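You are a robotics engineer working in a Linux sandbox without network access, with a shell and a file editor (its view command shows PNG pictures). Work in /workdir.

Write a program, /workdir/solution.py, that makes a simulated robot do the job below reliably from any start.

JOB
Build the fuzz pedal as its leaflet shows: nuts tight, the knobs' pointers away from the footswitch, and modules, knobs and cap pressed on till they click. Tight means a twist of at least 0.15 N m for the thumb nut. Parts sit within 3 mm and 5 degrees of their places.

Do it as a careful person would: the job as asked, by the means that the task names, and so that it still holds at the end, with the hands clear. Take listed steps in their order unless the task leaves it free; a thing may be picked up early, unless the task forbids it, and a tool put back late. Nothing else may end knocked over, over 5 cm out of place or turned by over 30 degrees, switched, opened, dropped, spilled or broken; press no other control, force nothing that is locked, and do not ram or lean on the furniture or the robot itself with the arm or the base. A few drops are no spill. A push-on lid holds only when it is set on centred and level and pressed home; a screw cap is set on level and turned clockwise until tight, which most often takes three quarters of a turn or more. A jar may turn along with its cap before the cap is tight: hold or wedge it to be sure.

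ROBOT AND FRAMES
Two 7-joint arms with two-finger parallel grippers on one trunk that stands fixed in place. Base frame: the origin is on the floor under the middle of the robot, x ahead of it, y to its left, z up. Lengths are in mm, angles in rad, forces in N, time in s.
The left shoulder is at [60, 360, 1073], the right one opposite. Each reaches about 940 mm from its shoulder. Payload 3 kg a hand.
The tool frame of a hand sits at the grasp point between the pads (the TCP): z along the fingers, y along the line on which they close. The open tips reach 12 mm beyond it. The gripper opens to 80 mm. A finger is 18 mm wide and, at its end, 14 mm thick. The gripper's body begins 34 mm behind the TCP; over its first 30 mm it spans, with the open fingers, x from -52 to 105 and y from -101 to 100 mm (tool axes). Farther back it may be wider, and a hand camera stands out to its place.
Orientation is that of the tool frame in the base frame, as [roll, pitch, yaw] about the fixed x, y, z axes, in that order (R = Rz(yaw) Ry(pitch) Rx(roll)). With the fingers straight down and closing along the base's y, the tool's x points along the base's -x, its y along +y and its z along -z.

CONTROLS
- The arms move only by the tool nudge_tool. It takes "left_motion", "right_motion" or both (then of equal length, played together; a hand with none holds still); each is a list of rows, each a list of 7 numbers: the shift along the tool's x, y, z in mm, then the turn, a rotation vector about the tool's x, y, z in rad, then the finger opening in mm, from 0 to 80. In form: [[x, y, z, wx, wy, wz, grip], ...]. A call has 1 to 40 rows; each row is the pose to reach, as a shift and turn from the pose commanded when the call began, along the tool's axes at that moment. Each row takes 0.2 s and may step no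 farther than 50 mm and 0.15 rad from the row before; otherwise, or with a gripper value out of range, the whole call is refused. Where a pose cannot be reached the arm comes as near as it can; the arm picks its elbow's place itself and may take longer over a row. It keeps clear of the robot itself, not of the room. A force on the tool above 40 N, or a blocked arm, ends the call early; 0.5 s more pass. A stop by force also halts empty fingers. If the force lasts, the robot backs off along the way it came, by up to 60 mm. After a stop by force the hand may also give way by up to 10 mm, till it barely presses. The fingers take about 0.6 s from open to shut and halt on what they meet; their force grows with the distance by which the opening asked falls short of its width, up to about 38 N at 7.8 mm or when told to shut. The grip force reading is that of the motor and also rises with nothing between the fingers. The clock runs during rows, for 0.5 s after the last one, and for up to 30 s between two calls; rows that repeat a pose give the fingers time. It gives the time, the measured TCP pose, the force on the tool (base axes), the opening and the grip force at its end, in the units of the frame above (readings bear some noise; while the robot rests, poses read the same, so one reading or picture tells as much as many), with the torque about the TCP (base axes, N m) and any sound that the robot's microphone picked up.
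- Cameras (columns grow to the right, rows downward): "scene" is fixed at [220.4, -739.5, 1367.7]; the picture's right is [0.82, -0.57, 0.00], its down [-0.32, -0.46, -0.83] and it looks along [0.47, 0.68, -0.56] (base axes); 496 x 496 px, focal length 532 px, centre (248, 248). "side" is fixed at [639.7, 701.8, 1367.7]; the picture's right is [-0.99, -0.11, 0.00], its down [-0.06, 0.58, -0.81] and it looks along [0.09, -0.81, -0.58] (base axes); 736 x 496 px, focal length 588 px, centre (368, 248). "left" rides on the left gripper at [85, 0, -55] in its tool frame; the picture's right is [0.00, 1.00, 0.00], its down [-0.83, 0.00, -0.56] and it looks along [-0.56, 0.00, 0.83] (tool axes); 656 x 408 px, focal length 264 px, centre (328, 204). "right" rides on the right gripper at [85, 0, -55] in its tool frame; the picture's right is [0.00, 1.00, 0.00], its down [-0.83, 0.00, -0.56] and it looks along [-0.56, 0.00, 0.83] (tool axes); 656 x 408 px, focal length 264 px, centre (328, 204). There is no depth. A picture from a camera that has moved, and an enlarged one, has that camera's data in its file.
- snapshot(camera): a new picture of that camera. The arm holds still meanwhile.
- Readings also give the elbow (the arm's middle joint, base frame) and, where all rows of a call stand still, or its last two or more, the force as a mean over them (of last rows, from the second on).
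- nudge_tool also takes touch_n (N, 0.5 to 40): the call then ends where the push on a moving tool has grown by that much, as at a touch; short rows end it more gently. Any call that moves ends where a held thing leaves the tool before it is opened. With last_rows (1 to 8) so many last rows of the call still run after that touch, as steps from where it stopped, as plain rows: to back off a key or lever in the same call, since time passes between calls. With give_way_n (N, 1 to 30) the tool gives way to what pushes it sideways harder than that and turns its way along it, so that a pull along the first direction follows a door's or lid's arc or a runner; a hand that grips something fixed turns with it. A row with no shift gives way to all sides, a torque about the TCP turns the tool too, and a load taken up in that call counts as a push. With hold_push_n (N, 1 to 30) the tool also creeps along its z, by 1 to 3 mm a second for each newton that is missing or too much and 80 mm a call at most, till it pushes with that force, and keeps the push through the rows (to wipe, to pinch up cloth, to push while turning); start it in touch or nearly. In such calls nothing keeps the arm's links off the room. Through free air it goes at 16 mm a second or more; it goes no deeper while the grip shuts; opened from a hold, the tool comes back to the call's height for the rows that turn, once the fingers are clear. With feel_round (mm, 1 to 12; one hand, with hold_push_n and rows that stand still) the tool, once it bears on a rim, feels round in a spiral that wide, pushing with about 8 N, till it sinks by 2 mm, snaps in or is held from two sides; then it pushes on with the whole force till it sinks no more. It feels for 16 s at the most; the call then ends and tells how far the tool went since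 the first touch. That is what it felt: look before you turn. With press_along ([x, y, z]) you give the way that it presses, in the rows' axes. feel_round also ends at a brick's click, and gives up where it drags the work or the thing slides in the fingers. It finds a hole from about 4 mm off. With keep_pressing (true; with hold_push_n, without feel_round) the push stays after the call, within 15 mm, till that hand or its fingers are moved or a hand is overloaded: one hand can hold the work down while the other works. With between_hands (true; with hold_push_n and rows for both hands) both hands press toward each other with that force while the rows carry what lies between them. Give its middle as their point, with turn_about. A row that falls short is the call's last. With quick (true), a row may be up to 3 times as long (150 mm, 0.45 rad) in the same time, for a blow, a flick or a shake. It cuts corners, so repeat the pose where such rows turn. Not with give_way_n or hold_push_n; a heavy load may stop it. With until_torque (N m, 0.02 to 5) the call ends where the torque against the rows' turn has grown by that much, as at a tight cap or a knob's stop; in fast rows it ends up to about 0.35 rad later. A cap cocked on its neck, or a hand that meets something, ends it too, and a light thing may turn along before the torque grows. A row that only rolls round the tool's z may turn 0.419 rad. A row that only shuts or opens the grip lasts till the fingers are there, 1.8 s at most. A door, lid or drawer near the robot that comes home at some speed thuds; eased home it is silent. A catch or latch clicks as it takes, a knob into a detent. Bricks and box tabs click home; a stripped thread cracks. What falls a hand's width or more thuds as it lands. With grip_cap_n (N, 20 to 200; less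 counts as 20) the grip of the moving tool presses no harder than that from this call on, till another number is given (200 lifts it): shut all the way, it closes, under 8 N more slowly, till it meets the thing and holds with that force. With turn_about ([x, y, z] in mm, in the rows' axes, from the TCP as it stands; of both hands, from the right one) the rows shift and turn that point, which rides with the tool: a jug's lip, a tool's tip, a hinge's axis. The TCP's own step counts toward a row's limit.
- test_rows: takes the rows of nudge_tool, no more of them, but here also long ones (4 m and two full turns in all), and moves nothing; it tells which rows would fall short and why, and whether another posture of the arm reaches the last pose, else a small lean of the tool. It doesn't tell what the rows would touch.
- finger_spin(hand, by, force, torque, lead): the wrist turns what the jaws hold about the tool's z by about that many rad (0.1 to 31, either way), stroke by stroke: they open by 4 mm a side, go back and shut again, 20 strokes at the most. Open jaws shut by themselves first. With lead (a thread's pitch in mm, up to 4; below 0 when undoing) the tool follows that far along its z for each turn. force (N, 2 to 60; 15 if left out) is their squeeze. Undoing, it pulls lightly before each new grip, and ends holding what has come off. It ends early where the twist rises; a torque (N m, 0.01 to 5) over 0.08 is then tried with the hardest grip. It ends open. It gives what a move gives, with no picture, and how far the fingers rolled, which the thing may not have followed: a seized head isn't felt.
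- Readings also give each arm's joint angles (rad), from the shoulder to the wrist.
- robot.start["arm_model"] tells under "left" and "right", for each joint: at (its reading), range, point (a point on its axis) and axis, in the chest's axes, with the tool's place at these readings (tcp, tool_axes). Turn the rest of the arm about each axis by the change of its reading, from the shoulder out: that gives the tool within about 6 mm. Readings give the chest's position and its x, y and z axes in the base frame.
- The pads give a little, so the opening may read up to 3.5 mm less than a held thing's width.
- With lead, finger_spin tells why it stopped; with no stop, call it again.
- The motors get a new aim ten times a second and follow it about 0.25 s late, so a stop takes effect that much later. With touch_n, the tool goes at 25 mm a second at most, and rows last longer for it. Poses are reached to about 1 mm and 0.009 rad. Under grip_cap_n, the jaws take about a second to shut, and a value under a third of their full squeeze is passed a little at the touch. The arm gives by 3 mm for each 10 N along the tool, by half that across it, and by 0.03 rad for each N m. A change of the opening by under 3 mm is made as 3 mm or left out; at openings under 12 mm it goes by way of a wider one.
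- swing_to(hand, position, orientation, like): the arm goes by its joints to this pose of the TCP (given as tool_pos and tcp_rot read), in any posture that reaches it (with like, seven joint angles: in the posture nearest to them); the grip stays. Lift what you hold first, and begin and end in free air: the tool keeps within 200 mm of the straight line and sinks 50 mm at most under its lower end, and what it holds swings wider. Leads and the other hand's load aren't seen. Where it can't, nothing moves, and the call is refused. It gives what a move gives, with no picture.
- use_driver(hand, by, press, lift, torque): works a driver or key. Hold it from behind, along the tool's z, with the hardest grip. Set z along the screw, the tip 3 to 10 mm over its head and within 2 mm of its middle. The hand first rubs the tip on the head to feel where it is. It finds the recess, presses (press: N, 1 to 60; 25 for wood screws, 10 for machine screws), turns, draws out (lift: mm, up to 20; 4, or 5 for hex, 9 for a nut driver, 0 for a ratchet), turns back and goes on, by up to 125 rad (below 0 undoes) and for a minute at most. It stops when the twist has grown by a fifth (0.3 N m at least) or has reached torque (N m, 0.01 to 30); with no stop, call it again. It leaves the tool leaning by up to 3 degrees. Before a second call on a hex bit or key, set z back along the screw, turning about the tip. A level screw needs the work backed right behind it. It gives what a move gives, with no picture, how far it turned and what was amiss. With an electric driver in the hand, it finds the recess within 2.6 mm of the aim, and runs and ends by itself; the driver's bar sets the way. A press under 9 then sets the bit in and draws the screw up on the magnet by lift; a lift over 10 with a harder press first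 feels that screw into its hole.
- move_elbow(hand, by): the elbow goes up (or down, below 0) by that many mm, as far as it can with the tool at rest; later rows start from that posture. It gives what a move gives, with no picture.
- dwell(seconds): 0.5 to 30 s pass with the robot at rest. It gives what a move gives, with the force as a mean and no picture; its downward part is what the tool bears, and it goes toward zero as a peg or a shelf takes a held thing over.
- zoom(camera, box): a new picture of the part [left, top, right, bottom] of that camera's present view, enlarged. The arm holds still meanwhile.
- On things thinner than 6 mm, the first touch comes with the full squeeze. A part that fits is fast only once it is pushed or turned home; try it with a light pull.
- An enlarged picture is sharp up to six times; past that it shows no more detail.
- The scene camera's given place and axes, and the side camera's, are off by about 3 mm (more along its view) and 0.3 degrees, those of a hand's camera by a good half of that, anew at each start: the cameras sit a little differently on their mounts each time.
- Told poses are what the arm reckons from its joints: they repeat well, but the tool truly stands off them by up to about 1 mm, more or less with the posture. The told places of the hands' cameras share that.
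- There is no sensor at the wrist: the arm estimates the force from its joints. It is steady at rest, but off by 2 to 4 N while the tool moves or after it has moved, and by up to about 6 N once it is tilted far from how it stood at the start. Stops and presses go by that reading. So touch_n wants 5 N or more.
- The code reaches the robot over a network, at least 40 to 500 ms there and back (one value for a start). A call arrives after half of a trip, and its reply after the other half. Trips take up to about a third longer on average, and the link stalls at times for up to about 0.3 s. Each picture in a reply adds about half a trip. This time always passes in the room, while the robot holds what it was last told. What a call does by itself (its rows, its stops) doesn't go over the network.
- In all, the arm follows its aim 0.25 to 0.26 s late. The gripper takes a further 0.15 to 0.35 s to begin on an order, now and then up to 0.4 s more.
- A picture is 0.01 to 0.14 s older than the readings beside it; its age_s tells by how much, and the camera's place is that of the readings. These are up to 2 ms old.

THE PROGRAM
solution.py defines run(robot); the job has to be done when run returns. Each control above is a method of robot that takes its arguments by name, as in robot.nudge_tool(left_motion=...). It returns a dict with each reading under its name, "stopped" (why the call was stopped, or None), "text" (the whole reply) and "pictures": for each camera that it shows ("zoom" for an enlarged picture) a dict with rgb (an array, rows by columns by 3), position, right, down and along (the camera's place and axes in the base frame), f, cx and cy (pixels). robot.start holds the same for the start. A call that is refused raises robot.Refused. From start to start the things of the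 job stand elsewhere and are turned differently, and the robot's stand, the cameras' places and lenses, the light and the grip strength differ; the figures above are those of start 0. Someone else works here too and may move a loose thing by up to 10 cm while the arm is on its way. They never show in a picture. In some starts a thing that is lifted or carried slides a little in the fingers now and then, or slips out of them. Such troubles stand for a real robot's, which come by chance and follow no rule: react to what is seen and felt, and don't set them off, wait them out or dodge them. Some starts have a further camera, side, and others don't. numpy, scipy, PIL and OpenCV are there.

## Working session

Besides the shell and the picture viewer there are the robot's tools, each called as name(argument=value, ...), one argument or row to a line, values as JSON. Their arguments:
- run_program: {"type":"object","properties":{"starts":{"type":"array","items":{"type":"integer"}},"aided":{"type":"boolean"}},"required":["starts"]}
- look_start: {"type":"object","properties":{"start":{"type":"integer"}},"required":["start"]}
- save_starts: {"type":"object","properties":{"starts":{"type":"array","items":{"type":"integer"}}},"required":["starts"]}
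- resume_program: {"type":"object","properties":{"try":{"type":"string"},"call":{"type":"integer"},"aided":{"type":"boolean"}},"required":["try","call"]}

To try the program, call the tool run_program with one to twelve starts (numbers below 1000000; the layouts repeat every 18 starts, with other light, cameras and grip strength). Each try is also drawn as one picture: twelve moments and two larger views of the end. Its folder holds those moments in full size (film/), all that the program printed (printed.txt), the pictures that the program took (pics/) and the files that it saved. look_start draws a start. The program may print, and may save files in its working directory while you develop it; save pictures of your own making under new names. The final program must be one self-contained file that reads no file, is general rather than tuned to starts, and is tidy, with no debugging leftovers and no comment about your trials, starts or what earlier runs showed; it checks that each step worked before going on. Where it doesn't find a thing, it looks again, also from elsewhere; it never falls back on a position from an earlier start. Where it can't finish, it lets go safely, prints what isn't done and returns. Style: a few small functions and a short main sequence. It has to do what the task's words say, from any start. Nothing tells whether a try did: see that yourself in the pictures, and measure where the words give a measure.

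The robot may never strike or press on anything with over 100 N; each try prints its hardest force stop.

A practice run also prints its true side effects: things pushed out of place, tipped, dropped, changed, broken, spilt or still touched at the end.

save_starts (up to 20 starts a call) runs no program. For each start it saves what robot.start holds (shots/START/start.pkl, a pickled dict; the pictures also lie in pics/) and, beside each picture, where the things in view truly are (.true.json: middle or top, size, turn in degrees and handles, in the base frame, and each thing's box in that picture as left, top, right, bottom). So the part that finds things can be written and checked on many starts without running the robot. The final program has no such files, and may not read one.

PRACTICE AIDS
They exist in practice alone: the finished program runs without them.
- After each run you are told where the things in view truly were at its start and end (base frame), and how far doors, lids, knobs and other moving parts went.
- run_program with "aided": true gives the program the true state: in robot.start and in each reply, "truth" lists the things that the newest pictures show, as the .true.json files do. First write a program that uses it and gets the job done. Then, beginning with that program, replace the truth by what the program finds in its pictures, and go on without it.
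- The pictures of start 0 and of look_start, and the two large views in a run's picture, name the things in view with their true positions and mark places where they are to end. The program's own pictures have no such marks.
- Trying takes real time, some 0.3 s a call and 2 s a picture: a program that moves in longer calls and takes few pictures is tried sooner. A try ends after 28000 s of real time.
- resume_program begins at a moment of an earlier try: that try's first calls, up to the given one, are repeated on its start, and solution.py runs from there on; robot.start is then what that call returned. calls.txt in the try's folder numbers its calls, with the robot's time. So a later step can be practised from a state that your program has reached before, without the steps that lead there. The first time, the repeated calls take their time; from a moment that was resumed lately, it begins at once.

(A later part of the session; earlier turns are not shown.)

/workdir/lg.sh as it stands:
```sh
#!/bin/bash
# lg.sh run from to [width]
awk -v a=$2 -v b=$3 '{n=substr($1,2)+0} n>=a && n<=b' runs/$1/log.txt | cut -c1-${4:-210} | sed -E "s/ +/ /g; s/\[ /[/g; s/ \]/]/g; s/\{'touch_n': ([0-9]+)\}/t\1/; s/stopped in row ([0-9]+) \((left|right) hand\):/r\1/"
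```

run_program(
  starts=[36,37,38,39,40,41,42,43,44,45,46,47],
  aided=true,
)

```text
start 36: the program crashed; ended at 1478 s after 800 calls; force stops 1, the hardest at 40 N; side effects: fz knob0 is still touched; picture: runs/036_start36/film.png
truly, at the start (base frame, mm): nine volt battery middle [709.0, 253.0, 757.0], turned 131.0 degrees; circuit board middle [882.0, 211.0, 774.0], turned 151.0 degrees; pedal lid middle [879.0, -302.0, 765.0], turned 85.0 degrees; red clipping module middle [639.0, 119.0, 754.0], turned -80.0 degrees; yellow clipping module middle [719.0, -163.0, 754.0], turned 115.0 degrees; thumb nut middle [609.0, -64.0, 754.0], turned -122.0 degrees; thumb nut middle [705.0, -345.0, 754.0], turned -27.0 degrees; pedal knob middle [633.0, -171.0, 756.0], turned -54.0 degrees; pedal knob middle [773.0, -227.0, 756.0], turned 81.0 degrees; pedal knob middle [737.0, -481.0, 756.0], turned -42.0 degrees; footswitch cap middle [621.0, -1.0, 754.0], turned 114.0 degrees; pedal board middle [753.0, -114.0, 748.0], turned -90.0 degrees; pedal case middle [808.0, -114.0, 776.0], turned -90.0 degrees
truly, at the end (base frame, mm): nine volt battery middle [660.0, 61.0, 763.0], turned -90.0 degrees; circuit board middle [693.0, 23.0, 782.0], turned -90.0 degrees; pedal lid middle [691.0, 22.0, 798.0], turned -90.0 degrees; red clipping module middle [707.0, 44.0, 771.0], turned 90.0 degrees; yellow clipping module middle [707.0, 2.0, 771.0], turned 90.0 degrees; thumb nut middle [693.0, -38.0, 797.0], turned -171.0 degrees; thumb nut middle [693.0, 83.0, 797.0], turned 5.0 degrees; pedal knob middle [730.0, 59.0, 813.0], turned -90.0 degrees; pedal knob middle [773.0, -227.0, 756.0], turned 81.0 degrees; pedal knob middle [737.0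, -482.0, 756.0], turned -42.0 degrees; footswitch cap middle [632.0, -98.0, 754.0], turned 17.0 degrees; pedal case middle [691.0, 23.0, 776.0], turned -90.0 degrees; pedal board middle [754.0, -114.0, 748.0], turned -90.0 degrees; pedal leaflet middle [1086.0, -34.0, 873.0], turned -96.0 degrees
258 TROUBLE the red does not go into its place attempt>mount>put_in>insert
337 TROUBLE the red does not go into its place attempt>mount>put_in>insert
417 TROUBLE the red does not go into its place attempt>mount>put_in>insert
call limit

start 37: the program ran to its end; ended at 1409 s after 636 calls; force stops 0; side effects: none; picture: runs/036_start37/film.png
truly, at the start (base frame, mm): nine volt battery middle [652.0, 292.0, 757.0], turned -128.0 degrees; circuit board middle [812.0, 210.0, 778.0], turned 107.0 degrees; pedal lid middle [854.0, -290.0, 767.0], turned -91.0 degrees; red clipping module middle [606.0, 246.0, 754.0], turned -172.0 degrees; yellow clipping module middle [699.0, -183.0, 754.0], turned -77.0 degrees; thumb nut middle [605.0, -15.0, 754.0], turned -54.0 degrees; thumb nut middle [619.0, -246.0, 754.0], turned -98.0 degrees; pedal knob middle [796.0, -165.0, 756.0], turned 73.0 degrees; pedal knob middle [618.0, -207.0, 756.0], turned -15.0 degrees; pedal knob middle [777.0, -423.0, 756.0], turned 122.0 degrees; footswitch cap middle [723.0, -317.0, 754.0], turned -147.0 degrees; pedal board middle [753.0, -64.0, 748.0], turned -90.0 degrees; pedal case middle [808.0, -64.0, 776.0], turned -90.0 degrees
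truly, at the end (base frame, mm): nine volt battery middle [777.0, -27.0, 763.0], turned -90.0 degrees; circuit board middle [809.0, -64.0, 782.0], turned -90.0 degrees; pedal lid middle [807.0, -65.0, 798.0], turned -90.0 degrees; red clipping module middle [823.0, -43.0, 771.0], turned -90.0 degrees; yellow clipping module middle [823.0, -85.0, 771.0], turned -89.0 degrees; thumb nut middle [809.0, -4.0, 797.0], turned -86.0 degrees; thumb nut middle [810.0, -125.0, 797.0], turned -109.0 degrees; pedal knob middle [847.0, -106.0, 801.0], turned -88.0 degrees; pedal knob middle [847.0, -64.0, 801.0], turned -91.0 degrees; pedal knob middle [847.0, -22.0, 801.0], turned -89.0 degrees; footswitch cap middle [770.0, -65.0, 801.0], turned -117.0 degrees
133 TROUBLE the case is not seen where it should be attempt>mount>check_seat>seen_in_place>see_pedal>refind>required
151 TROUBLE the board does not sit in its place attempt>mount>check_seat
265 TROUBLE the red does not go into its place attempt>mount>put_in>insert
444 TROUBLE the lid is not seen where it should be attempt>mount>put_in>insert>see_pedal>refind>required
real 2337s

start 38: the program ran to its end; ended at 1066 s after 538 calls; force stops 1, the hardest at 40 N; side effects: none; picture: runs/036_start38/film.png
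truly, at the start (base frame, mm): nine volt battery middle [641.0, 305.0, 757.0], turned 154.0 degrees; circuit board middle [788.0, 346.0, 770.0], turned 110.0 degrees; pedal lid middle [823.0, -259.0, 767.0], turned -90.0 degrees; red clipping module middle [635.0, 156.0, 754.0], turned -32.0 degrees; yellow clipping module middle [751.0, 203.0, 754.0], turned 68.0 degrees; thumb nut middle [684.0, -250.0, 754.0], turned 94.0 degrees; thumb nut middle [620.0, -59.0, 754.0], turned 123.0 degrees; pedal knob middle [610.0, -124.0, 756.0], turned -173.0 degrees; pedal knob middle [719.0, -140.0, 756.0], turned 162.0 degrees; pedal knob middle [734.0, -379.0, 756.0], turned -146.0 degrees; footswitch cap middle [612.0, -351.0, 754.0], turned -56.0 degrees
truly, at the end (base frame, mm): nine volt battery middle [658.0, 71.0, 763.0], turned -93.0 degrees; circuit board middle [688.0, 32.0, 782.0], turned -93.0 degrees; pedal lid middle [687.0, 33.0, 798.0], turned -93.0 degrees; red clipping module middle [703.0, 52.0, 771.0], turned -93.0 degrees; yellow clipping module middle [701.0, 10.0, 771.0], turned -93.0 degrees; thumb nut middle [692.0, 92.0, 797.0], turned 83.0 degrees; thumb nut middle [712.0, -102.0, 754.0], turned 71.0 degrees; pedal knob middle [610.0, -124.0, 756.0], turned -173.0 degrees; pedal knob middle [719.0, -140.0, 756.0], turned 162.0 degrees; pedal knob middle [734.0, -379.0, 756.0], turned -146.0 degrees; footswitch cap middle [612.0, -351.0, 754.0], turned -56.0 degrees
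73 TROUBLE the fingers missed the battery attempt>mount>put_in>fetch>take>required
195 TROUBLE the red does not go into its place attempt>mount>put_in>insert
532 TROUBLE a nut does not get tight run>attempt>mount>put_in>tighten
Stopped: a nut does not get tight. Not done: nut, knob, knob, knob, cap
real 1645s

start 39: the program ran to its end; ended at 1291 s after 667 calls; force stops 2, the hardest at 40 N; side effects: none; picture: runs/036_start39/film.png
truly, at the start (base frame, mm): nine volt battery middle [698.0, 376.0, 757.0], turned -147.0 degrees; circuit board middle [854.0, 343.0, 775.0], turned -135.0 degrees; pedal lid middle [817.0, -184.0, 767.0], turned 37.0 degrees; red clipping module middle [630.0, 139.0, 754.0], turned 81.0 degrees; yellow clipping module middle [727.0, 262.0, 754.0], turned 64.0 degrees; thumb nut middle [711.0, -30.0, 754.0], turned 177.0 degrees; thumb nut middle [612.0, -92.0, 754.0], turned 177.0 degrees; pedal knob middle [619.0, -160.0, 756.0], turned 163.0 degrees; pedal knob middle [643.0, -196.0, 756.0], turned 103.0 degrees; pedal knob middle [642.0, -288.0, 756.0], turned 94.0 degrees; footswitch cap middle [611.0, -7.0, 754.0], turned -132.0 degrees; pedal board middle [753.0, 36.0, 748.0], turned -90.0 degrees
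truly, at the end (base frame, mm): nine volt battery middle [777.0, 73.0, 763.0], turned -90.0 degrees; circuit board middle [809.0, 35.0, 782.0], turned -90.0 degrees; pedal lid middle [807.0, 36.0, 798.0], turned -90.0 degrees; red clipping module middle [823.0, 56.0, 771.0], turned -90.0 degrees; yellow clipping module middle [823.0, 14.0, 771.0], turned 90.0 degrees; thumb nut middle [809.0, -25.0, 797.0], turned -139.0 degrees; thumb nut middle [809.0, 96.0, 797.0], turned 143.0 degrees; pedal knob middle [847.0, 77.0, 801.0], turned -89.0 degrees; pedal knob middle [847.0, 35.0, 801.0], turned -90.0 degrees; pedal knob middle [847.0, -7.0, 801.0], turned -91.0 degrees; footswitch cap middle [770.0, 35.0, 801.0], turned 147.0 degrees
274 TROUBLE the yellow does not go into its place attempt>mount>put_in>insert
467 TROUBLE the lid is not seen where it should be attempt>mount>put_in>insert>see_pedal>refind>required
real 2191s

start 40: the program ran to its end; ended at 1115 s after 687 calls; force stops 0; side effects: none; picture: runs/036_start40/film.png
truly, at the start (base frame, mm): nine volt battery middle [663.0, 370.0, 757.0], turned -69.0 degrees; circuit board middle [889.0, 325.0, 777.0], turned 168.0 degrees; pedal lid middle [820.0, -181.0, 767.0], turned -176.0 degrees; red clipping module middle [643.0, -52.0, 754.0], turned 169.0 degrees; yellow clipping module middle [658.0, -134.0, 754.0], turned -37.0 degrees; thumb nut middle [735.0, 270.0, 754.0], turned 115.0 degrees; thumb nut middle [816.0, 180.0, 754.0], turned -120.0 degrees; pedal knob middle [782.0, -69.0, 756.0], turned 160.0 degrees; pedal knob middle [724.0, -74.0, 756.0], turned 162.0 degrees; pedal knob middle [739.0, -283.0, 756.0], turned 15.0 degrees; footswitch cap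 middle [615.0, 62.0, 754.0], turned 93.0 degrees; pedal board middle [753.0, 36.0, 748.0], turned -90.0 degrees; pedal case middle [808.0, 36.0, 776.0], turned -90.0 degrees
truly, at the end (base frame, mm): nine volt battery middle [660.0, 64.0, 763.0], turned -91.0 degrees; circuit board middle [690.0, 27.0, 782.0], turned -91.0 degrees; pedal lid middle [688.0, 27.0, 798.0], turned -91.0 degrees; red clipping module middle [704.0, 48.0, 771.0], turned -91.0 degrees; yellow clipping module middle [704.0, 6.0, 771.0], turned -91.0 degrees; thumb nut middle [691.0, 87.0, 802.0], turned 49.0 degrees; thumb nut middle [817.0, 179.0, 754.0], turned -128.0 degrees; pedal knob middle [782.0, -69.0, 756.0], turned 160.0 degrees; pedal knob middle [724.0, -74.0, 756.0], turned 162.0 degrees; pedal knob middle [739.0, -283.0, 756.0], turned 15.0 degrees; footswitch cap middle [605.0, 111.0, 754.0], turned 99.0 degrees
324 TROUBLE row 3 steps farther than a row can; nothing moved attempt>mount>put_in>tighten>screw>nudge>call>_answer
368 TROUBLE the case is not seen where it should be attempt>mount>put_in>insert>see_pedal>refind>required
445 TROUBLE the nut does not go into its place attempt>mount>put_in>insert
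522 TROUBLE the nut does not go into its place attempt>mount>put_in>insert
599 TROUBLE the nut does not go into its place attempt>mount>put_in>insert
676 TROUBLE the nut does not go into its place run>attempt
Stopped: the nut does not go into its place. Not done: nut, nut, knob, knob, knob, cap
real 1721s

start 41: the program ran to its end; ended at 832 s after 423 calls; force stops 0; side effects: none; picture: runs/036_start41/film.png
truly, at the start (base frame, mm): nine volt battery middle [707.0, 377.0, 753.0], turned -5.0 degrees; circuit board middle [785.0, 242.0, 778.0], turned -134.0 degrees; pedal lid middle [823.0, -259.0, 767.0], turned -90.0 degrees; red clipping module middle [603.0, 215.0, 754.0], turned 91.0 degrees; yellow clipping module middle [664.0, -39.0, 754.0], turned -38.0 degrees; thumb nut middle [619.0, -76.0, 754.0], turned -50.0 degrees; thumb nut middle [634.0, 5.0, 754.0], turned -178.0 degrees; pedal knob middle [734.0, -249.0, 756.0], turned 3.0 degrees; pedal knob middle [740.0, -189.0, 756.0], turned 7.0 degrees; pedal knob middle [663.0, -382.0, 756.0], turned 83.0 degrees; footswitch cap middle [765.0, -123.0, 754.0], turned -44.0 degrees; pedal board middle [753.0, -14.0, 748.0], turned -90.0 degrees; pedal case middle [808.0, -14.0, 776.0], turned -90.0 degrees
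truly, at the end (base frame, mm): nine volt battery middle [776.0, 22.0, 763.0], turned -90.0 degrees; circuit board middle [808.0, -15.0, 782.0], turned -91.0 degrees; pedal lid middle [806.0, -14.0, 798.0], turned -90.0 degrees; red clipping module middle [823.0, 6.0, 771.0], turned 90.0 degrees; yellow clipping module middle [822.0, -36.0, 771.0], turned -90.0 degrees; thumb nut middle [808.0, -76.0, 797.0], turned -66.0 degrees; thumb nut middle [808.0, 45.0, 797.0], turned 174.0 degrees; pedal knob middle [846.0, -15.0, 801.0], turned -93.0 degrees; pedal knob middle [847.0, 27.0, 801.0], turned -90.0 degrees; pedal knob middle [846.0, -57.0, 801.0], turned -90.0 degrees; footswitch cap middle [769.0, -14.0, 801.0], turned -38.0 degrees
real 1522s

start 42: the program ran to its end; ended at 965 s after 521 calls; force stops 0; side effects: none; picture: runs/036_start42/film.png
truly, at the start (base frame, mm): nine volt battery middle [759.0, 325.0, 757.0], turned 164.0 degrees; circuit board middle [628.0, 313.0, 770.0], turned 165.0 degrees; pedal lid middle [823.0, -259.0, 767.0], turned -90.0 degrees; red clipping module middle [665.0, -45.0, 754.0], turned -179.0 degrees; yellow clipping module middle [606.0, 158.0, 754.0], turned -155.0 degrees; thumb nut middle [834.0, 137.0, 754.0], turned -150.0 degrees; thumb nut middle [644.0, -197.0, 754.0], turned 175.0 degrees; pedal knob middle [625.0, -263.0, 756.0], turned -113.0 degrees; pedal knob middle [616.0, -47.0, 756.0], turned -179.0 degrees; pedal knob middle [732.0, -277.0, 756.0], turned -64.0 degrees; footswitch cap middle [784.0, -153.0, 754.0], turned -23.0 degrees; pedal board middle [753.0, -14.0, 748.0], turned -90.0 degrees; pedal case middle [808.0, -14.0, 776.0], turned -90.0 degrees
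truly, at the end (base frame, mm): nine volt battery middle [662.0, 38.0, 763.0], turned -91.0 degrees; circuit board middle [693.0, 0.0, 782.0], turned -91.0 degrees; pedal lid middle [691.0, -1.0, 798.0], turned -91.0 degrees; red clipping module middle [708.0, 21.0, 771.0], turned -91.0 degrees; yellow clipping module middle [707.0, -21.0, 771.0], turned -92.0 degrees; thumb nut middle [692.0, -61.0, 802.0], turned 119.0 degrees; thumb nut middle [694.0, 60.0, 797.0], turned -168.0 degrees; pedal knob middle [625.0, -263.0, 756.0], turned -113.0 degrees; pedal knob middle [604.0, -89.0, 756.0], turned 178.0 degrees; pedal knob middle [732.0, -277.0, 756.0], turned -64.0 degrees; footswitch cap middle [784.0, -153.0, 754.0], turned -23.0 degrees
463 TROUBLE row 2 steps farther than a row can; nothing moved attempt>mount>put_in>tighten>screw>nudge>call>_answer
468 TROUBLE the left hand did not get where it was to go attempt>survey>overview>withdraw>rise>go>required
482 TROUBLE no nut is in sight attempt>mount>put_in>fetch>required
495 TROUBLE no nut is in sight attempt>mount>put_in>fetch>required
507 TROUBLE no nut is in sight attempt>mount>put_in>fetch>required
519 TROUBLE no nut is in sight run>attempt
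Stopped: no nut is in sight. Not done: nut, knob, knob, knob, cap
real 1578s

start 43: the program crashed; ended at 1253 s after 800 calls; force stops 0; side effects: none; picture: runs/036_start43/film.png
truly, at the start (base frame, mm): nine volt battery middle [749.0, 367.0, 757.0], turned -31.0 degrees; circuit board middle [898.0, 339.0, 776.0], turned 3.0 degrees; pedal lid middle [640.0, 94.0, 759.0], turned -173.0 degrees; red clipping module middle [873.0, 230.0, 754.0], turned 71.0 degrees; yellow clipping module middle [678.0, -2.0, 754.0], turned 53.0 degrees; thumb nut middle [617.0, -111.0, 754.0], turned 166.0 degrees; thumb nut middle [600.0, 380.0, 754.0], turned -8.0 degrees; pedal knob middle [869.0, -29.0, 756.0], turned 91.0 degrees; pedal knob middle [718.0, -3.0, 756.0], turned 127.0 degrees; pedal knob middle [752.0, -245.0, 756.0], turned 179.0 degrees; footswitch cap middle [632.0, -34.0, 754.0], turned -31.0 degrees; pedal board middle [753.0, 86.0, 748.0], turned -90.0 degrees; pedal case middle [808.0, 86.0, 776.0], turned -90.0 degrees
truly, at the end (base frame, mm): circuit board middle [689.0, 3.0, 782.0], turned -90.0 degrees; pedal lid middle [688.0, 3.0, 798.0], turned -90.0 degrees; red clipping module middle [703.0, 24.0, 771.0], turned 90.0 degrees; yellow clipping module middle [703.0, -18.0, 771.0], turned 90.0 degrees; thumb nut middle [690.0, 63.0, 802.0], turned 14.0 degrees; thumb nut middle [602.0, 379.0, 754.0], turned -14.0 degrees; pedal knob middle [869.0, -29.0, 756.0], turned 91.0 degrees; pedal knob middle [634.0, 116.0, 756.0], turned 119.0 degrees; pedal knob middle [752.0, -245.0, 756.0], turned 179.0 degrees; footswitch cap middle [603.0, 86.0, 754.0], turned -5.0 degrees; pedal board middle [753.0, 86.0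, 748.0], turned -90.0 degrees; pedal case middle [688.0, 3.0, 776.0], turned -90.0 degrees
170 TROUBLE the fingers missed the red attempt>mount>put_in>fetch>take>required
274 TROUBLE the red does not go into its place attempt>mount>put_in>insert
522 TROUBLE row 3 steps farther than a row can; nothing moved attempt>mount>put_in>tighten>screw>nudge>call>_answer
598 TROUBLE the nut does not go into its place attempt>mount>put_in>insert
651 TROUBLE the case is not seen where it should be attempt>mount>put_in>insert>see_pedal>refind>required
697 TROUBLE the case is not seen where it should be attempt>mount>put_in>insert>see_pedal>refind>required
774 TROUBLE the nut does not go into its place attempt>mount>put_in>insert
call limit

start 44: the program ran to its end; ended at 814 s after 457 calls; force stops 0; side effects: none; picture: runs/036_start44/film.png
truly, at the start (base frame, mm): nine volt battery middle [652.0, 439.0, 757.0], turned -86.0 degrees; circuit board middle [763.0, 397.0, 770.0], turned -39.0 degrees; pedal lid middle [803.0, -165.0, 767.0], turned -59.0 degrees; red clipping module middle [630.0, 33.0, 754.0], turned -73.0 degrees; yellow clipping module middle [696.0, 33.0, 754.0], turned -115.0 degrees; thumb nut middle [847.0, 231.0, 754.0], turned -39.0 degrees; thumb nut middle [609.0, 176.0, 754.0], turned -1.0 degrees; pedal knob middle [610.0, -149.0, 756.0], turned 158.0 degrees; pedal knob middle [641.0, -83.0, 756.0], turned 70.0 degrees; pedal knob middle [695.0, -296.0, 751.0], turned 38.0 degrees; footswitch cap middle [689.0, -30.0, 754.0], turned -22.0 degrees; pedal board middle [753.0, 86.0, 748.0], turned -90.0 degrees; pedal case middle [808.0, 86.0, 776.0], turned -90.0 degrees
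truly, at the end (base frame, mm): nine volt battery middle [660.0, 56.0, 763.0], turned -91.0 degrees; circuit board middle [691.0, 18.0, 782.0], turned -91.0 degrees; pedal lid middle [689.0, 19.0, 798.0], turned -91.0 degrees; red clipping module middle [706.0, 39.0, 771.0], turned 90.0 degrees; yellow clipping module middle [705.0, -3.0, 771.0], turned -91.0 degrees; thumb nut middle [690.0, -43.0, 802.0], turned -168.0 degrees; thumb nut middle [692.0, 78.0, 797.0], turned -27.0 degrees; pedal knob middle [610.0, -149.0, 756.0], turned 158.0 degrees; pedal knob middle [641.0, -83.0, 756.0], turned 70.0 degrees; pedal knob middle [695.0, -296.0, 751.0], turned 40.0 degrees; footswitch cap middle [649.0, -123.0, 754.0], turned -31.0 degrees
389 TROUBLE row 3 steps farther than a row can; nothing moved attempt>mount>put_in>tighten>screw>nudge>call>_answer
407 TROUBLE no nut is in sight attempt>mount>put_in>fetch>required
419 TROUBLE no nut is in sight attempt>mount>put_in>fetch>required
431 TROUBLE no nut is in sight attempt>mount>put_in>fetch>required
443 TROUBLE no nut is in sight attempt>mount>put_in>fetch>required
455 TROUBLE no nut is in sight run>attempt
Stopped: no nut is in sight. Not done: nut, knob, knob, knob, cap
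real 1284s

start 45: the program crashed; ended at 1411 s after 800 calls; force stops 1, the hardest at 40 N; side effects: none; picture: runs/036_start45/film.png
truly, at the start (base frame, mm): nine volt battery middle [661.0, 270.0, 757.0], turned 98.0 degrees; circuit board middle [780.0, 296.0, 770.0], turned 13.0 degrees; pedal lid middle [823.0, -309.0, 767.0], turned -90.0 degrees; red clipping module middle [854.0, 97.0, 754.0], turned 66.0 degrees; yellow clipping module middle [635.0, -108.0, 754.0], turned -20.0 degrees; thumb nut middle [600.0, 272.0, 754.0], turned -46.0 degrees; thumb nut middle [759.0, -207.0, 754.0], turned -98.0 degrees; pedal knob middle [687.0, -193.0, 756.0], turned -53.0 degrees; pedal knob middle [620.0, -218.0, 756.0], turned -27.0 degrees; pedal knob middle [697.0, -453.0, 749.0], turned 180.0 degrees; footswitch cap middle [842.0, 42.0, 754.0], turned 5.0 degrees; pedal board middle [753.0, -64.0, 748.0], turned -90.0 degrees; pedal case middle [808.0, -64.0, 776.0], turned -90.0 degrees
truly, at the end (base frame, mm): nine volt battery middle [658.0, 37.0, 763.0], turned -89.0 degrees; circuit board middle [691.0, 1.0, 782.0], turned -89.0 degrees; pedal lid middle [689.0, 1.0, 798.0], turned -89.0 degrees; red clipping module middle [705.0, 22.0, 771.0], turned 91.0 degrees; yellow clipping module middle [705.0, -20.0, 771.0], turned -89.0 degrees; thumb nut middle [692.0, -60.0, 802.0], turned -139.0 degrees; thumb nut middle [689.0, 61.0, 797.0], turned -91.0 degrees; pedal knob middle [687.0, -193.0, 756.0], turned -53.0 degrees; pedal knob middle [620.0, -218.0, 756.0], turned -27.0 degrees; pedal knob middle [697.0, -453.0, 749.0], turned 180.0 degrees; footswitch cap middle [722.0, 130.0, 754.0], turned 0.0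 degrees; pedal board middle [754.0, -64.0, 748.0], turned -90.0 degrees; pedal case middle [689.0, 0.0, 776.0], turned -89.0 degrees
203 TROUBLE the red does not go into its place attempt>mount>put_in>insert
251 TROUBLE the left hand did not get where it was to go attempt>mount>put_in>turn_over>put_down>travel>go>required
408 TROUBLE the left hand did not get where it was to go attempt>mount>put_in>fetch>put_down>travel>go>required
501 TROUBLE the yellow does not go into its place attempt>mount>put_in>insert
768 TROUBLE row 3 steps farther than a row can; nothing moved attempt>mount>put_in>tighten>screw>nudge>call>_answer
786 TROUBLE no nut is in sight attempt>mount>put_in>fetch>required
799 TROUBLE no nut is in sight attempt>mount>put_in>fetch>required
call limit

start 46: the program ran to its end; ended at 1021 s after 532 calls; force stops 0; side effects: none; picture: runs/036_start46/film.png
truly, at the start (base frame, mm): nine volt battery middle [644.0, 217.0, 757.0], turned -70.0 degrees; circuit board middle [773.0, 241.0, 770.0], turned 22.0 degrees; pedal lid middle [823.0, -359.0, 767.0], turned -90.0 degrees; red clipping module middle [646.0, -99.0, 754.0], turned 158.0 degrees; yellow clipping module middle [649.0, -154.0, 754.0], turned 3.0 degrees; thumb nut middle [671.0, -358.0, 754.0], turned 38.0 degrees; thumb nut middle [606.0, -4.0, 754.0], turned 3.0 degrees; pedal knob middle [852.0, -8.0, 756.0], turned 155.0 degrees; pedal knob middle [691.0, -193.0, 756.0], turned -22.0 degrees; pedal knob middle [717.0, -394.0, 756.0], turned 19.0 degrees; footswitch cap middle [606.0, 65.0, 754.0], turned -95.0 degrees; pedal board middle [753.0, -114.0, 748.0], turned -90.0 degrees; pedal case middle [808.0, -114.0, 776.0], turned -90.0 degrees
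truly, at the end (base frame, mm): nine volt battery middle [775.0, -77.0, 763.0], turned -90.0 degrees; circuit board middle [807.0, -114.0, 782.0], turned -90.0 degrees; pedal lid middle [805.0, -114.0, 798.0], turned -90.0 degrees; red clipping module middle [822.0, -93.0, 771.0], turned -90.0 degrees; yellow clipping module middle [821.0, -135.0, 771.0], turned -90.0 degrees; thumb nut middle [807.0, -54.0, 797.0], turned 51.0 degrees; thumb nut middle [807.0, -175.0, 797.0], turned -5.0 degrees; pedal knob middle [845.0, -156.0, 801.0], turned -92.0 degrees; pedal knob middle [846.0, -73.0, 801.0], turned -91.0 degrees; pedal knob middle [846.0, -114.0, 801.0], turned -92.0 degrees; footswitch cap middle [769.0, -114.0, 801.0], turned -63.0 degrees
73 TROUBLE the left hand did not get where it was to go attempt>mount>put_in>insert>travel>rise>go>required
169 TROUBLE the right hand did not get where it was to go attempt>mount>put_in>turn_over>put_down>travel>go>required
real 1715s

start 47: the program ran to its end; ended at 620 s after 368 calls; force stops 0; side effects: none; picture: runs/036_start47/film.png
truly, at the start (base frame, mm): nine volt battery middle [818.0, 388.0, 757.0], turned 32.0 degrees; circuit board middle [825.0, 281.0, 778.0], turned -90.0 degrees; pedal lid middle [755.0, -180.0, 766.0], turned 7.0 degrees; red clipping module middle [637.0, 33.0, 754.0], turned -66.0 degrees; yellow clipping module middle [745.0, 267.0, 754.0], turned -160.0 degrees; thumb nut middle [614.0, 127.0, 754.0], turned -69.0 degrees; thumb nut middle [617.0, 327.0, 754.0], turned -45.0 degrees; pedal knob middle [650.0, -152.0, 756.0], turned 94.0 degrees; pedal knob middle [609.0, -24.0, 756.0], turned -147.0 degrees; pedal knob middle [693.0, -306.0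, 756.0], turned -37.0 degrees; footswitch cap middle [659.0, -81.0, 754.0], turned 95.0 degrees
truly, at the end (base frame, mm): nine volt battery middle [659.0, 54.0, 763.0], turned -91.0 degrees; circuit board middle [690.0, 15.0, 782.0], turned -92.0 degrees; pedal lid middle [688.0, 16.0, 798.0], turned -92.0 degrees; red clipping module middle [705.0, 36.0, 771.0], turned 88.0 degrees; yellow clipping module middle [704.0, -6.0, 771.0], turned -92.0 degrees; thumb nut middle [692.0, 76.0, 797.0], turned -90.0 degrees; thumb nut middle [688.0, -45.0, 802.0], turned -171.0 degrees; pedal knob middle [650.0, -152.0, 756.0], turned 94.0 degrees; pedal knob middle [609.0, -24.0, 756.0], turned -147.0 degrees; pedal knob middle [693.0, -306.0, 756.0], turned -37.0 degrees; footswitch cap middle [659.0, -81.0, 754.0], turned 95.0 degrees
71 TROUBLE the case is not seen where it should be attempt>mount>check_seat>seen_in_place>see_pedal>refind>required
300 TROUBLE row 3 steps farther than a row can; nothing moved attempt>mount>put_in>tighten>screw>nudge>call>_answer
318 TROUBLE no nut is in sight attempt>mount>put_in>fetch>required
330 TROUBLE no nut is in sight attempt>mount>put_in>fetch>required
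342 TROUBLE no nut is in sight attempt>mount>put_in>fetch>required
354 TROUBLE no nut is in sight attempt>mount>put_in>fetch>required
366 TROUBLE no nut is in sight run>attempt
Stopped: no nut is in sight. Not done: nut, knob, knob, knob, cap
real 982s
```

```bash
cd /workdir; ./lg.sh 036_start36 196 216 250; echo ...; ./lg.sh 036_start36 250 259 250
```

```text
[196 356s] r 3 [598.77 120.09 776.79] e [0.16 -0.01 -0.19] [-0. 0. -3.] F [-0.7 -0.6 -0.2] g 0.0 15.1 q 
[197 358s] r 5 [598.37 120.19 770.19] e [-0.24 0.09 0.21] [-0. 0. -3.] F [-1. -1.3 0.8] g 0.0 15.1 t9 q 
[198 360s] r 9 [598.47 120.69 766.69] e [-0.14 0.59 2.71] [-2. -1. -3.] F [-2.1 -1.1 5.9] g 0.0 15.1 t7 q 
[199 362s] r 2 [598.37 120.69 766.99] e [-0.1 0. 0.3] [2. 1. -0.] F [-0.9 -1.4 0.] g 23.1 23.0 q 
[200 364s] r 6 [598.97 119.89 789.19] e [0.6 -0.8 -2.8] [0. -0. -0.] F [-0.8 -0.3 -0.8] g 23.1 23.0 q 
[200 364s] TAKE red [603.68 111.31 756.71]
[201 366s] r 6 [599.07 120.19 899.89] e [0.1 0.3 -0.11] [2. 0. 2.] F [-0.9 -1.3 -1.4] g 23.1 23.0 q 
[202 369s] r 15 [541.87 -430.61 999.59] e [1.87 -0.61 -0.41] [0. 2. 4.] F [-1.8 -0.2 0.] g 23.1 23.0 q [0.8 -0.2 -1. -0.2 0.9 -1.2]
[204 374s] l 11 [603.78 110.82 831.63] e [0.1 -0.49 -0.58] [2. 2. -1.] F [-0.7 2.4 0.] g 22.0 23.0 q [0.4 0.5 0.1 -0. 0.6 -0.6]
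[205 374s] locate red r 2.43 m 1.00 [601.13 114.78 747.45] yaw 120.2 lean 0.3 d [-2.52 3.43 0.24] [-0. -0. -0.] | T [0.2 -0.3 -0.1] yaw -60 tilt 180
[206 376s] l 3 [601.39 114.98 812.42] e [0.2 0.27 -0.03] [-2. 0. -4.] F [-1. 2.1 -1.4] g 22.0 23.0 q 
[207 378s] l 6 [601.59 113.98 787.12] e [0.4 -0.73 -0.33] [-2. 0. 5.] F [-0.3 2.9 -1.3] g 22.0 23.0 t10 q 
[208 378s] fit red m 0.99 [600.99 115.1 748.22] yaw -59.6 lean 0.2 d [-0.14 0.34 0.77] [-0.1 -0. 0.2] | T [0. 0.1 0.7] yaw -60 tilt 180
[209 379s] l 4 [601.53 115.25 780.92] e [0.48 0.19 0.7] [-0. 0. 1.] F [0.4 2. 0.] g 22.0 23.0 t8 q 
[210 381s] l 7 [601.23 115.05 768.22] e [0.18 -0.01 0.] [-0. 0. 1.] F [0. 3.2 1.6] g 22.0 23.0 t8 q 
[211 382s] l 2 [601.23 115.05 768.22] e [0. 0. 0.] [-0. -0. -0.] F [0.1 3.1 1.6] g 0.0 15.1 q 
[211 382s] TOOK left w 16 cost 0.04 tilt 0.00 final
[212 382s] refind red m 1.00/6 [601.18 115.64 748.2] yaw -59.4 lean 0.5 d [-0.05 0.34 0.37] [0.2 0.2 0.2] | T [0.2 0.6 -0.3] yaw -59 tilt 180
[213 384s] l 6 [601.42 115.33 823.84] e [0.1 0.1 0.23] [-0. -0. -0.] F [-0.9 1.5 -1.7] g 0.0 15.1 q 
[214 387s] l 10 [705.22 45.13 823.64] e [-0.17 0.36 0.03] [4. 2. -2.] F [-0.7 1.7 -0.9] g 0.0 15.1 q [0.6 0.8 -0.1 0.1 0.8 0.4]
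[215 387s] refind red m 0.99/6 [704.51 44.85 804.13] yaw -0.5 lean 0.3 d [-0.05 0.01 -0.09] [-0. 0.1 -0.1] | T [-0.4 0.8 -0.4] yaw 0 tilt 180
[216 387s] refind case m 0.55/26 [688.83 23.85 748.02] yaw -0.3 lean 0.1 d [-0.17 -0.04 0.21] [0. -0. -0.] | T [-0.1 0.9 -0.] yaw 0 tilt 0
...
[250 442s] refind board m 0.82/6 [689.31 24.15 759.69] yaw 0.1 lean 0.2 d [-0.13 0. -0.] [-0. 0. 0.2] | T [-0.2 0.2 -0.3] yaw 0 tilt 0
[251 445s] l 5 [705.83 43.88 787.35] e [0.13 -0.19 0.34] [-5. 1. -1.] F [0.3 1.3 -2.4] g 0.0 15.1 t8 q 
[252 447s] l 17 [705.83 43.98 785.85] e [0.13 -0.09 8.84] [-5. 1. -1.] F [0.1 2.7 -0.1] g 0.0 15.1 t6 r6 TOUCH q 
[253 449s] l 6 [705.73 44.88 816.05] e [-0.7 0.28 -0.16] [2. 1. 8.] F [-0.5 2.6 -0.8] g 0.0 15.1 q 
[254 451s] l 9 [706.43 44.88 791.15] e [-0. 0.28 0.14] [2. 1. 8.] F [0.4 2.2 -1.] g 0.0 15.1 t8 q 
[255 451s] refind red m 0.98/6 [705.4 45.58 772.35] yaw 0.3 lean 0.1 d [0.1 -0.02 -0.01] [-0.1 -0.1 -0.2] | T [-0.6 0.6 0.8] yaw 1 tilt 179
[256 451s] refind board m 0.83/6 [689.41 24.19 759.72] yaw 0.1 lean 0.2 d [0.09 0.04 0.02] [-0. -0. -0.] | T [-0.1 0.3 -0.3] yaw 0 tilt 0
[257 454s] l 5 [706.75 43.48 787.14] e [0.02 -0.31 0.1] [2. -1. 4.] F [-0.3 1.4 -0.2] g 0.0 15.1 t8 q 
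[258 456s] l 17 [707.15 43.28 785.64] e [0.42 -0.51 8.6] [2. -1. 4.] F [-0.5 2.5 1.6] g 0.0 15.1 t6 r8 TOUCH q 
[258 456s] TROUBLE the red does not go into its place attempt>mount>put_in>insert
[259 458s] l 2 [707.25 43.28 785.74] e [0.1 0. 0.1] [0. 0. -0.] F [-0.8 2.5 1.5] g 0.0 15.1 q 
```

```bash
cd /workdir; ./lg.sh 036_start36 217 228 200; for r in 36 37 38 39 43 45 41 42; do echo == $r; awk '/TAKE/{k=$4} /refind (red|yellow)/{t=$NF} /touch_n.: 6/{ if(k=="red"||k=="yellow") {s=$0; sub(/.* e \[/,"",s); sub(/\].*/,"",s); n=split(s,a," "); printf "%s:%s(%s) ", k, a[n], t}} /INSERTED (red|yellow)/{print "INS"} /TROUBLE/{print "TR"}' runs/036_start$r/log.txt | cut -c1-260; done
```

```text
[217 393s] l 3 [705.53 44.66 817.95] e [0.27 -0.05 0.27] [1. -4. 1.] F [-2.5 3.3 -0.1] g 0.0 15.1 q 
[218 396s] l 9 [705.53 44.66 792.75] e [0.27 -0.05 0.27] [1. -4. 1.] F [-2.1 1.3 0.6] g 0.0 15.1 t8 q 
[219 396s] refind red m 0.96/6 [704.45 44.82 773.6] yaw -0.0 lean 0.2 d [-1.11 -0.04 0.82] [-0. 0.1 0.2] | T [-1.6 0.8 1.1] yaw 0 tilt 179
[220 396s] refind board m 0.82/6 [689.3 24.51 759.8] yaw 0.0 lean 0.1 d [0.46 0.64 -0.22] [-0. -0. 0.3] | T [-0.2 0.6 -0.2] yaw 0 tilt 0
[221 399s] l 5 [706.81 45.55 787.7] e [0.1 0.1 0.27] [0. -3. -1.] F [-0.7 0.9 -1.] g 0.0 15.1 t8 q 
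[222 401s] l 17 [706.91 45.65 786.2] e [0.2 0.2 8.77] [0. -3. -1.] F [-1.2 2.2 0.6] g 0.0 15.1 t6 r8 TOUCH q 
[223 403s] l 6 [706.21 45.65 815.8] e [-0.5 0.2 -0.83] [-2. 5. -1.] F [-1. 1.5 -1.4] g 0.0 15.1 q 
[224 405s] l 9 [706.61 45.15 791.1] e [-0.1 -0.3 -0.33] [-2. 5. -1.] F [-2. 1.9 -0.1] g 0.0 15.1 t8 q 
[225 405s] refind red m 0.96/6 [705.64 45.37 771.77] yaw -0.2 lean 0.3 d [0.77 0.21 -0.38] [0.1 -0. -0.2] | T [-0.3 0.4 0.3] yaw 0 tilt 180
[226 405s] refind board m 0.82/6 [689.26 24.43 759.67] yaw -0.0 lean 0.1 d [-0.04 -0.08 -0.13] [-0. 0. -0.] | T [-0.2 0.5 -0.3] yaw 0 tilt 0
[227 408s] l 4 [706.45 45.22 787.54] e [0.53 0.06 -0.14] [-1. 3. -3.] F [-1.1 2.1 1.5] g 0.0 15.1 t8 q 
[228 410s] l 17 [706.35 45.12 785.94] e [0.43 -0.04 8.26] [-1. 3. -3.] F [-0.1 0.9 1.7] g 0.0 15.1 t6 r8 TOUCH q 
== 36
red:4.83(1) INS
red:8.77(179) red:8.26(180) red:8.44(179) red:8.44(179) red:8.41(180) red:8.84(179) red:8.6(179) TR
red:9.07(180) red:8.65(180) red:8.04(180) red:9.1(180) red:9.8(180) red:8.71(179) red:8.71(180) TR
red:9.06(180) red:8.77(179) red:8.5(180) red:8.32(180) red:8.42(180) red:9.12(180) red:8.39(179) TR
red:8.59(180) red:3.32(180) INS
red:9.04(0) red:9.06(1) red:7.98(1) red:7.56(1) red:4.92(1) INS
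yellow:3.25(180) INS
yellow:4.2(1) INS
== 37
TR
TR
red:9.32(1) red:7.95(1) red:8.72(1) red:8.01(1) red:7.84(1) red:8.11(1) red:8.28(1) TR
red:4.84(0) INS
yellow:4.66(1) INS
TR
== 38
TR
red:8.07(179) red:8.19(179) red:7.77(178) red:7.79(178) red:7.36(178) red:7.67(177) red:7.89(177) TR
red:8.02(179) red:2.78(179) INS
red:4.76(0) INS
yellow:3.(179) INS
yellow:4.39(1) INS
TR
== 39
red:7.94(179) red:3.07(179) INS
red:4.4(1) INS
yellow:8.82(179) yellow:8.18(180) yellow:8.19(179) yellow:8.12(180) yellow:8.24(179) yellow:8.56(180) yellow:8.25(180) TR
yellow:3.26(179) INS
yellow:4.09(1) INS
TR
== 43
TR
red:7.99(180) red:8.07(180) red:7.99(180) red:8.05(179) red:8.95(179) red:8.92(180) red:9.(180) TR
red:8.17(180) red:7.94(179) red:8.23(179) red:8.06(179) red:3.16(179) INS
red:4.22(0) INS
yellow:3.(180) INS
yellow:4.34(1) INS
TR
TR
TR
TR
TR
== 45
red:8.11(179) red:8.02(179) red:7.9(178) red:8.26(178) red:8.04(177) red:7.86(177) red:7.67(178) TR
red:3.28(180) INS
TR
red:7.98(180) red:8.07(179) red:8.17(179) red:8.16(179) red:3.49(178) INS
red:4.84(0) INS
TR
yellow:8.33(179) yellow:8.57(179) yellow:8.07(180) yellow:8.27(180) yellow:8.53(180) yellow:8.3(180) yellow:8.51(180) TR
yellow:8.05(179) yellow:3.45(179) INS
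yellow:4.96(1) INS
TR
TR
TR
== 41
red:4.37(1) INS
yellow:4.58(1) INS
== 42
red:8.1(179) red:7.86(178) red:3.05(178) INS
red:7.74(1) red:4.99(1) INS
yellow:7.42(0) yellow:7.51(1) yellow:8.04(0) yellow:7.62(0) yellow:4.86(0) INS
TR
TR
TR
TR
TR
TR
```

```bash
cd /workdir; for r in runs/036*; do echo -n "${r##*t}: "; awk '/TAKE/{k=$4} /touch_n.: 6/{n++} /INSERTED/{printf "%s%d ", substr(k,1,3), n; n=0} /TROUBLE/{if(n) printf "%s%dX ", substr(k,1,3), n; n=0}' $r/log.txt; echo; done; for r in runs/032*; do echo -n "${r##*t}: "; awk '/TAKE/{k=$4} /touch_n.: 6/{n++} /INSERTED/{printf "%s%d ", substr(k,1,3), n; n=0} /TROUBLE/{if(n) printf "%s%dX ", substr(k,1,3), n; n=0}' $r/log.txt; echo; done; grep -l feel_round runs/*/*.txt runs/*/*.py 2>/dev/null | head; ls runs/036_start36 runs/036_start36/o | head -20; sed -n 220,224p runs/036_start36/calls.txt | cut -c1-200
```

```text
36: bat2 boa1 red1 red7X red7X red7X red2 red5 yel1 yel1 lid1 nut7 nut1 
37: bat1 boa7 boa1 red7X red1 yel1 lid1 nut4 nut1 kno2 kno2 kno1 cap1 
38: bat1 boa1 red7X red2 red1 yel1 yel1 lid1 nut4 nut5 
39: bat1 boa1 red2 red1 yel7X yel1 yel1 lid1 nut6 nut1 kno1 kno2 kno2 cap1 
40: bat1 boa1 red1 red1 yel1 lid1 nut3 nut1X nut6X nut6X nut6X nut6X 
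41: bat1 boa1 red1 yel1 lid1 nut1 nut2 kno1 kno1 kno1 cap1 
42: bat2 boa2 red3 red2 yel5 lid1 nut6 nut7 
43: bat1 boa1 red7X red5 red1 yel1 yel1 lid1 nut4 nut7X nut2X nut1X nut6X 
44: bat2 boa1 red5 yel1 yel1 lid1 nut1 nut5 
45: bat1 boa1 red7X red1 red5 red1 yel7X yel2 yel1 lid2 nut5 nut7 
46: bat1 boa1 red1 red1 yel1 lid1 nut1 nut5 kno2 kno1 kno1 cap1 
47: bat1 boa1 red1 yel1 lid1 nut1 nut5 
0: bat2 boa1 red4 yel2 yel5 lid1 nut4 nut2 kno1 kno1 kno1 cap1 
11: bat7X bat7X bat7X 
2: bat2 boa1 red1 yel5 yel2 lid1 nut5 nut1 kno1 kno1 kno1 cap1 
7: bat1 
8: bat1 boa1 red5 
9: bat1 boa1 red1 red1 yel1 yel1 lid1 nut1 
runs/036_start36:
calls.txt
film
film.png
log.txt
o
pics
printed.txt
solution.py

runs/036_start36/o:
0020_yellow.jpg
0023_yellow.jpg
0037_cap.jpg
0040_cap.jpg
0052_red.jpg
0055_red.jpg
0069_case.jpg
0072_case.jpg
0079_case.jpg
220 396.0 s zoom
221 398.9 s nudge_tool
222 401.1 s nudge_tool
223 402.9 s nudge_tool
224 405.2 s nudge_tool
```

```bash
cd /workdir; cat > solution.py <<'EOF'
import numpy as np
def show(r,h='left'):
    print(round(r['time_s'],1),r[h+'_tool_pos'],r[h+'_wrist_force'],r[h+'_finger_gap'],r['stopped'],'|',' | '.join(l for l in r['text'].split('\n') if l and not l.startswith(('time_s','left_','right_','chest','stops so far','left joints','right joints')))[:400])
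def run(robot):
    show(robot.start)
    still=[0,0,0,0,0,0,0]
    for dx,dy in ((0,0),(1.0,0),(-1.5,1.0),(0,-2),(1.5,1.5)):
        if dx or dy:
            r=robot.nudge_tool(left_motion=[[0,0,-4,0,0,0,0],[0,0,-8,0,0,0,0],[dx,dy,-8,0,0,0,0],[dx,dy,-8,0,0,0,0]]); show(r)
        r=robot.nudge_tool(left_motion=[still]*2,hold_push_n=8,feel_round=2.5); show(r)
EOF
```

```text
(no output)
```

resume_program(
  try="036_start36",
  call=222,
  aided=true,
)

```text
start 36: the program ran to its end; ended at 451 s after 9 calls; force stops 0; side effects: fz red is still touched; picture: runs/037_start36/film.png
truly, at the start (base frame, mm): nine volt battery middle [709.0, 253.0, 757.0], turned 131.0 degrees; circuit board middle [882.0, 211.0, 774.0], turned 151.0 degrees; pedal lid middle [879.0, -302.0, 765.0], turned 85.0 degrees; red clipping module middle [639.0, 119.0, 754.0], turned -80.0 degrees; yellow clipping module middle [719.0, -163.0, 754.0], turned 115.0 degrees; thumb nut middle [609.0, -64.0, 754.0], turned -122.0 degrees; thumb nut middle [705.0, -345.0, 754.0], turned -27.0 degrees; pedal knob middle [633.0, -171.0, 756.0], turned -54.0 degrees; pedal knob middle [773.0, -227.0, 756.0], turned 81.0 degrees; pedal knob middle [737.0, -481.0, 756.0], turned -42.0 degrees; footswitch cap middle [621.0, -1.0, 754.0], turned 114.0 degrees; pedal board middle [753.0, -114.0, 748.0], turned -90.0 degrees; pedal case middle [808.0, -114.0, 776.0], turned -90.0 degrees
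truly, at the end (base frame, mm): nine volt battery middle [646.0, 66.0, 762.0], turned -89.0 degrees; circuit board middle [677.0, 28.0, 782.0], turned -89.0 degrees; pedal lid middle [879.0, -300.0, 765.0], turned 85.0 degrees; red clipping module middle [691.0, 49.0, 771.0], turned -90.0 degrees; yellow clipping module middle [695.0, -237.0, 757.0], turned 30.0 degrees; thumb nut middle [609.0, -64.0, 754.0], turned -122.0 degrees; thumb nut middle [705.0, -345.0, 754.0], turned -27.0 degrees; pedal knob middle [633.0, -171.0, 756.0], turned -54.0 degrees; pedal knob middle [773.0, -227.0, 756.0], turned 81.0 degrees; pedal knob middle [737.0, -482.0, 756.0], turned -41.0 degrees; footswitch cap middle [632.0, -98.0, 754.0], turned 17.0 degrees; pedal case middle [676.0, 29.0, 776.0], turned -89.0 degrees; pedal board middle [753.0, -114.0, 748.0], turned -90.0 degrees; pedal leaflet middle [1086.0, -34.0, 873.0], turned -96.0 degrees
401.1 [707.2, 45.2, 786.2] [-1.2, 2.2, 0.6] 15.1 stopped in row 8 (left hand): the force on the tool changed by as much as was asked; the commanded pose now lies on the row's line, as far along as the tool got | stopped in row 8 (left hand): the force on the tool changed by as much as was asked; the commanded pose now lies on the row's line, as far along as the tool got
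408.0 [705.1, 46.1, 780.3] [-1.1, 2.6, 0.6] 15.1 stopped in row 2 (left hand): it sank and bears again, or is held from two sides; the commanded pose is now the measured one | the left tool went since the first touch: [-2.4, 1.4, -5.5] | stopped in row 2 (left hand): it sank and bears again, or is held from two sides; the commanded pose is now the measured one
409.4 [704.5, 46.5, 788.5] [-1.0, 1.2, -1.0] 15.1 None | 
427.2 [697.8, 47.5, 779.4] [-8.5, -4.6, 9.9] 15.1 None | the left tool went since the first touch: [-7.0, 1.3, -0.6]
428.6 [699.9, 51.2, 781.6] [-2.0, -3.2, -0.9] 15.1 None | 
438.6 [692.9, 48.8, 779.1] [-1.5, 1.4, 4.4] 15.1 None | the left tool went since the first touch: [-7.8, -2.5, -0.1]
440.0 [693.1, 46.8, 785.0] [-1.4, 3.3, -1.4] 15.1 None | 
445.3 [691.3, 47.3, 784.0] [0.3, 2.3, 0.8] 15.1 stopped in row 2 (left hand): it sank and bears again, or is held from two sides; the commanded pose is now the measured one | the left tool went since the first touch: [-2.3, 0.5, -0.4] | stopped in row 2 (left hand): it sank and bears again, or is held from two sides; the commanded pose is now the measured one
446.7 [690.8, 47.9, 792.2] [0.0, 1.9, -1.0] 15.1 None | 
451.3 [691.2, 49.2, 778.9] [0.3, 3.2, 0.9] 15.1 stopped in row 2 (left hand): it sank and bears again, or is held from two sides; the commanded pose is now the measured one | the left tool went since the first touch: [0.2, 1.2, -4.9] | stopped in row 2 (left hand): it sank and bears again, or is held from two sides; the commanded pose is now the measured one
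```

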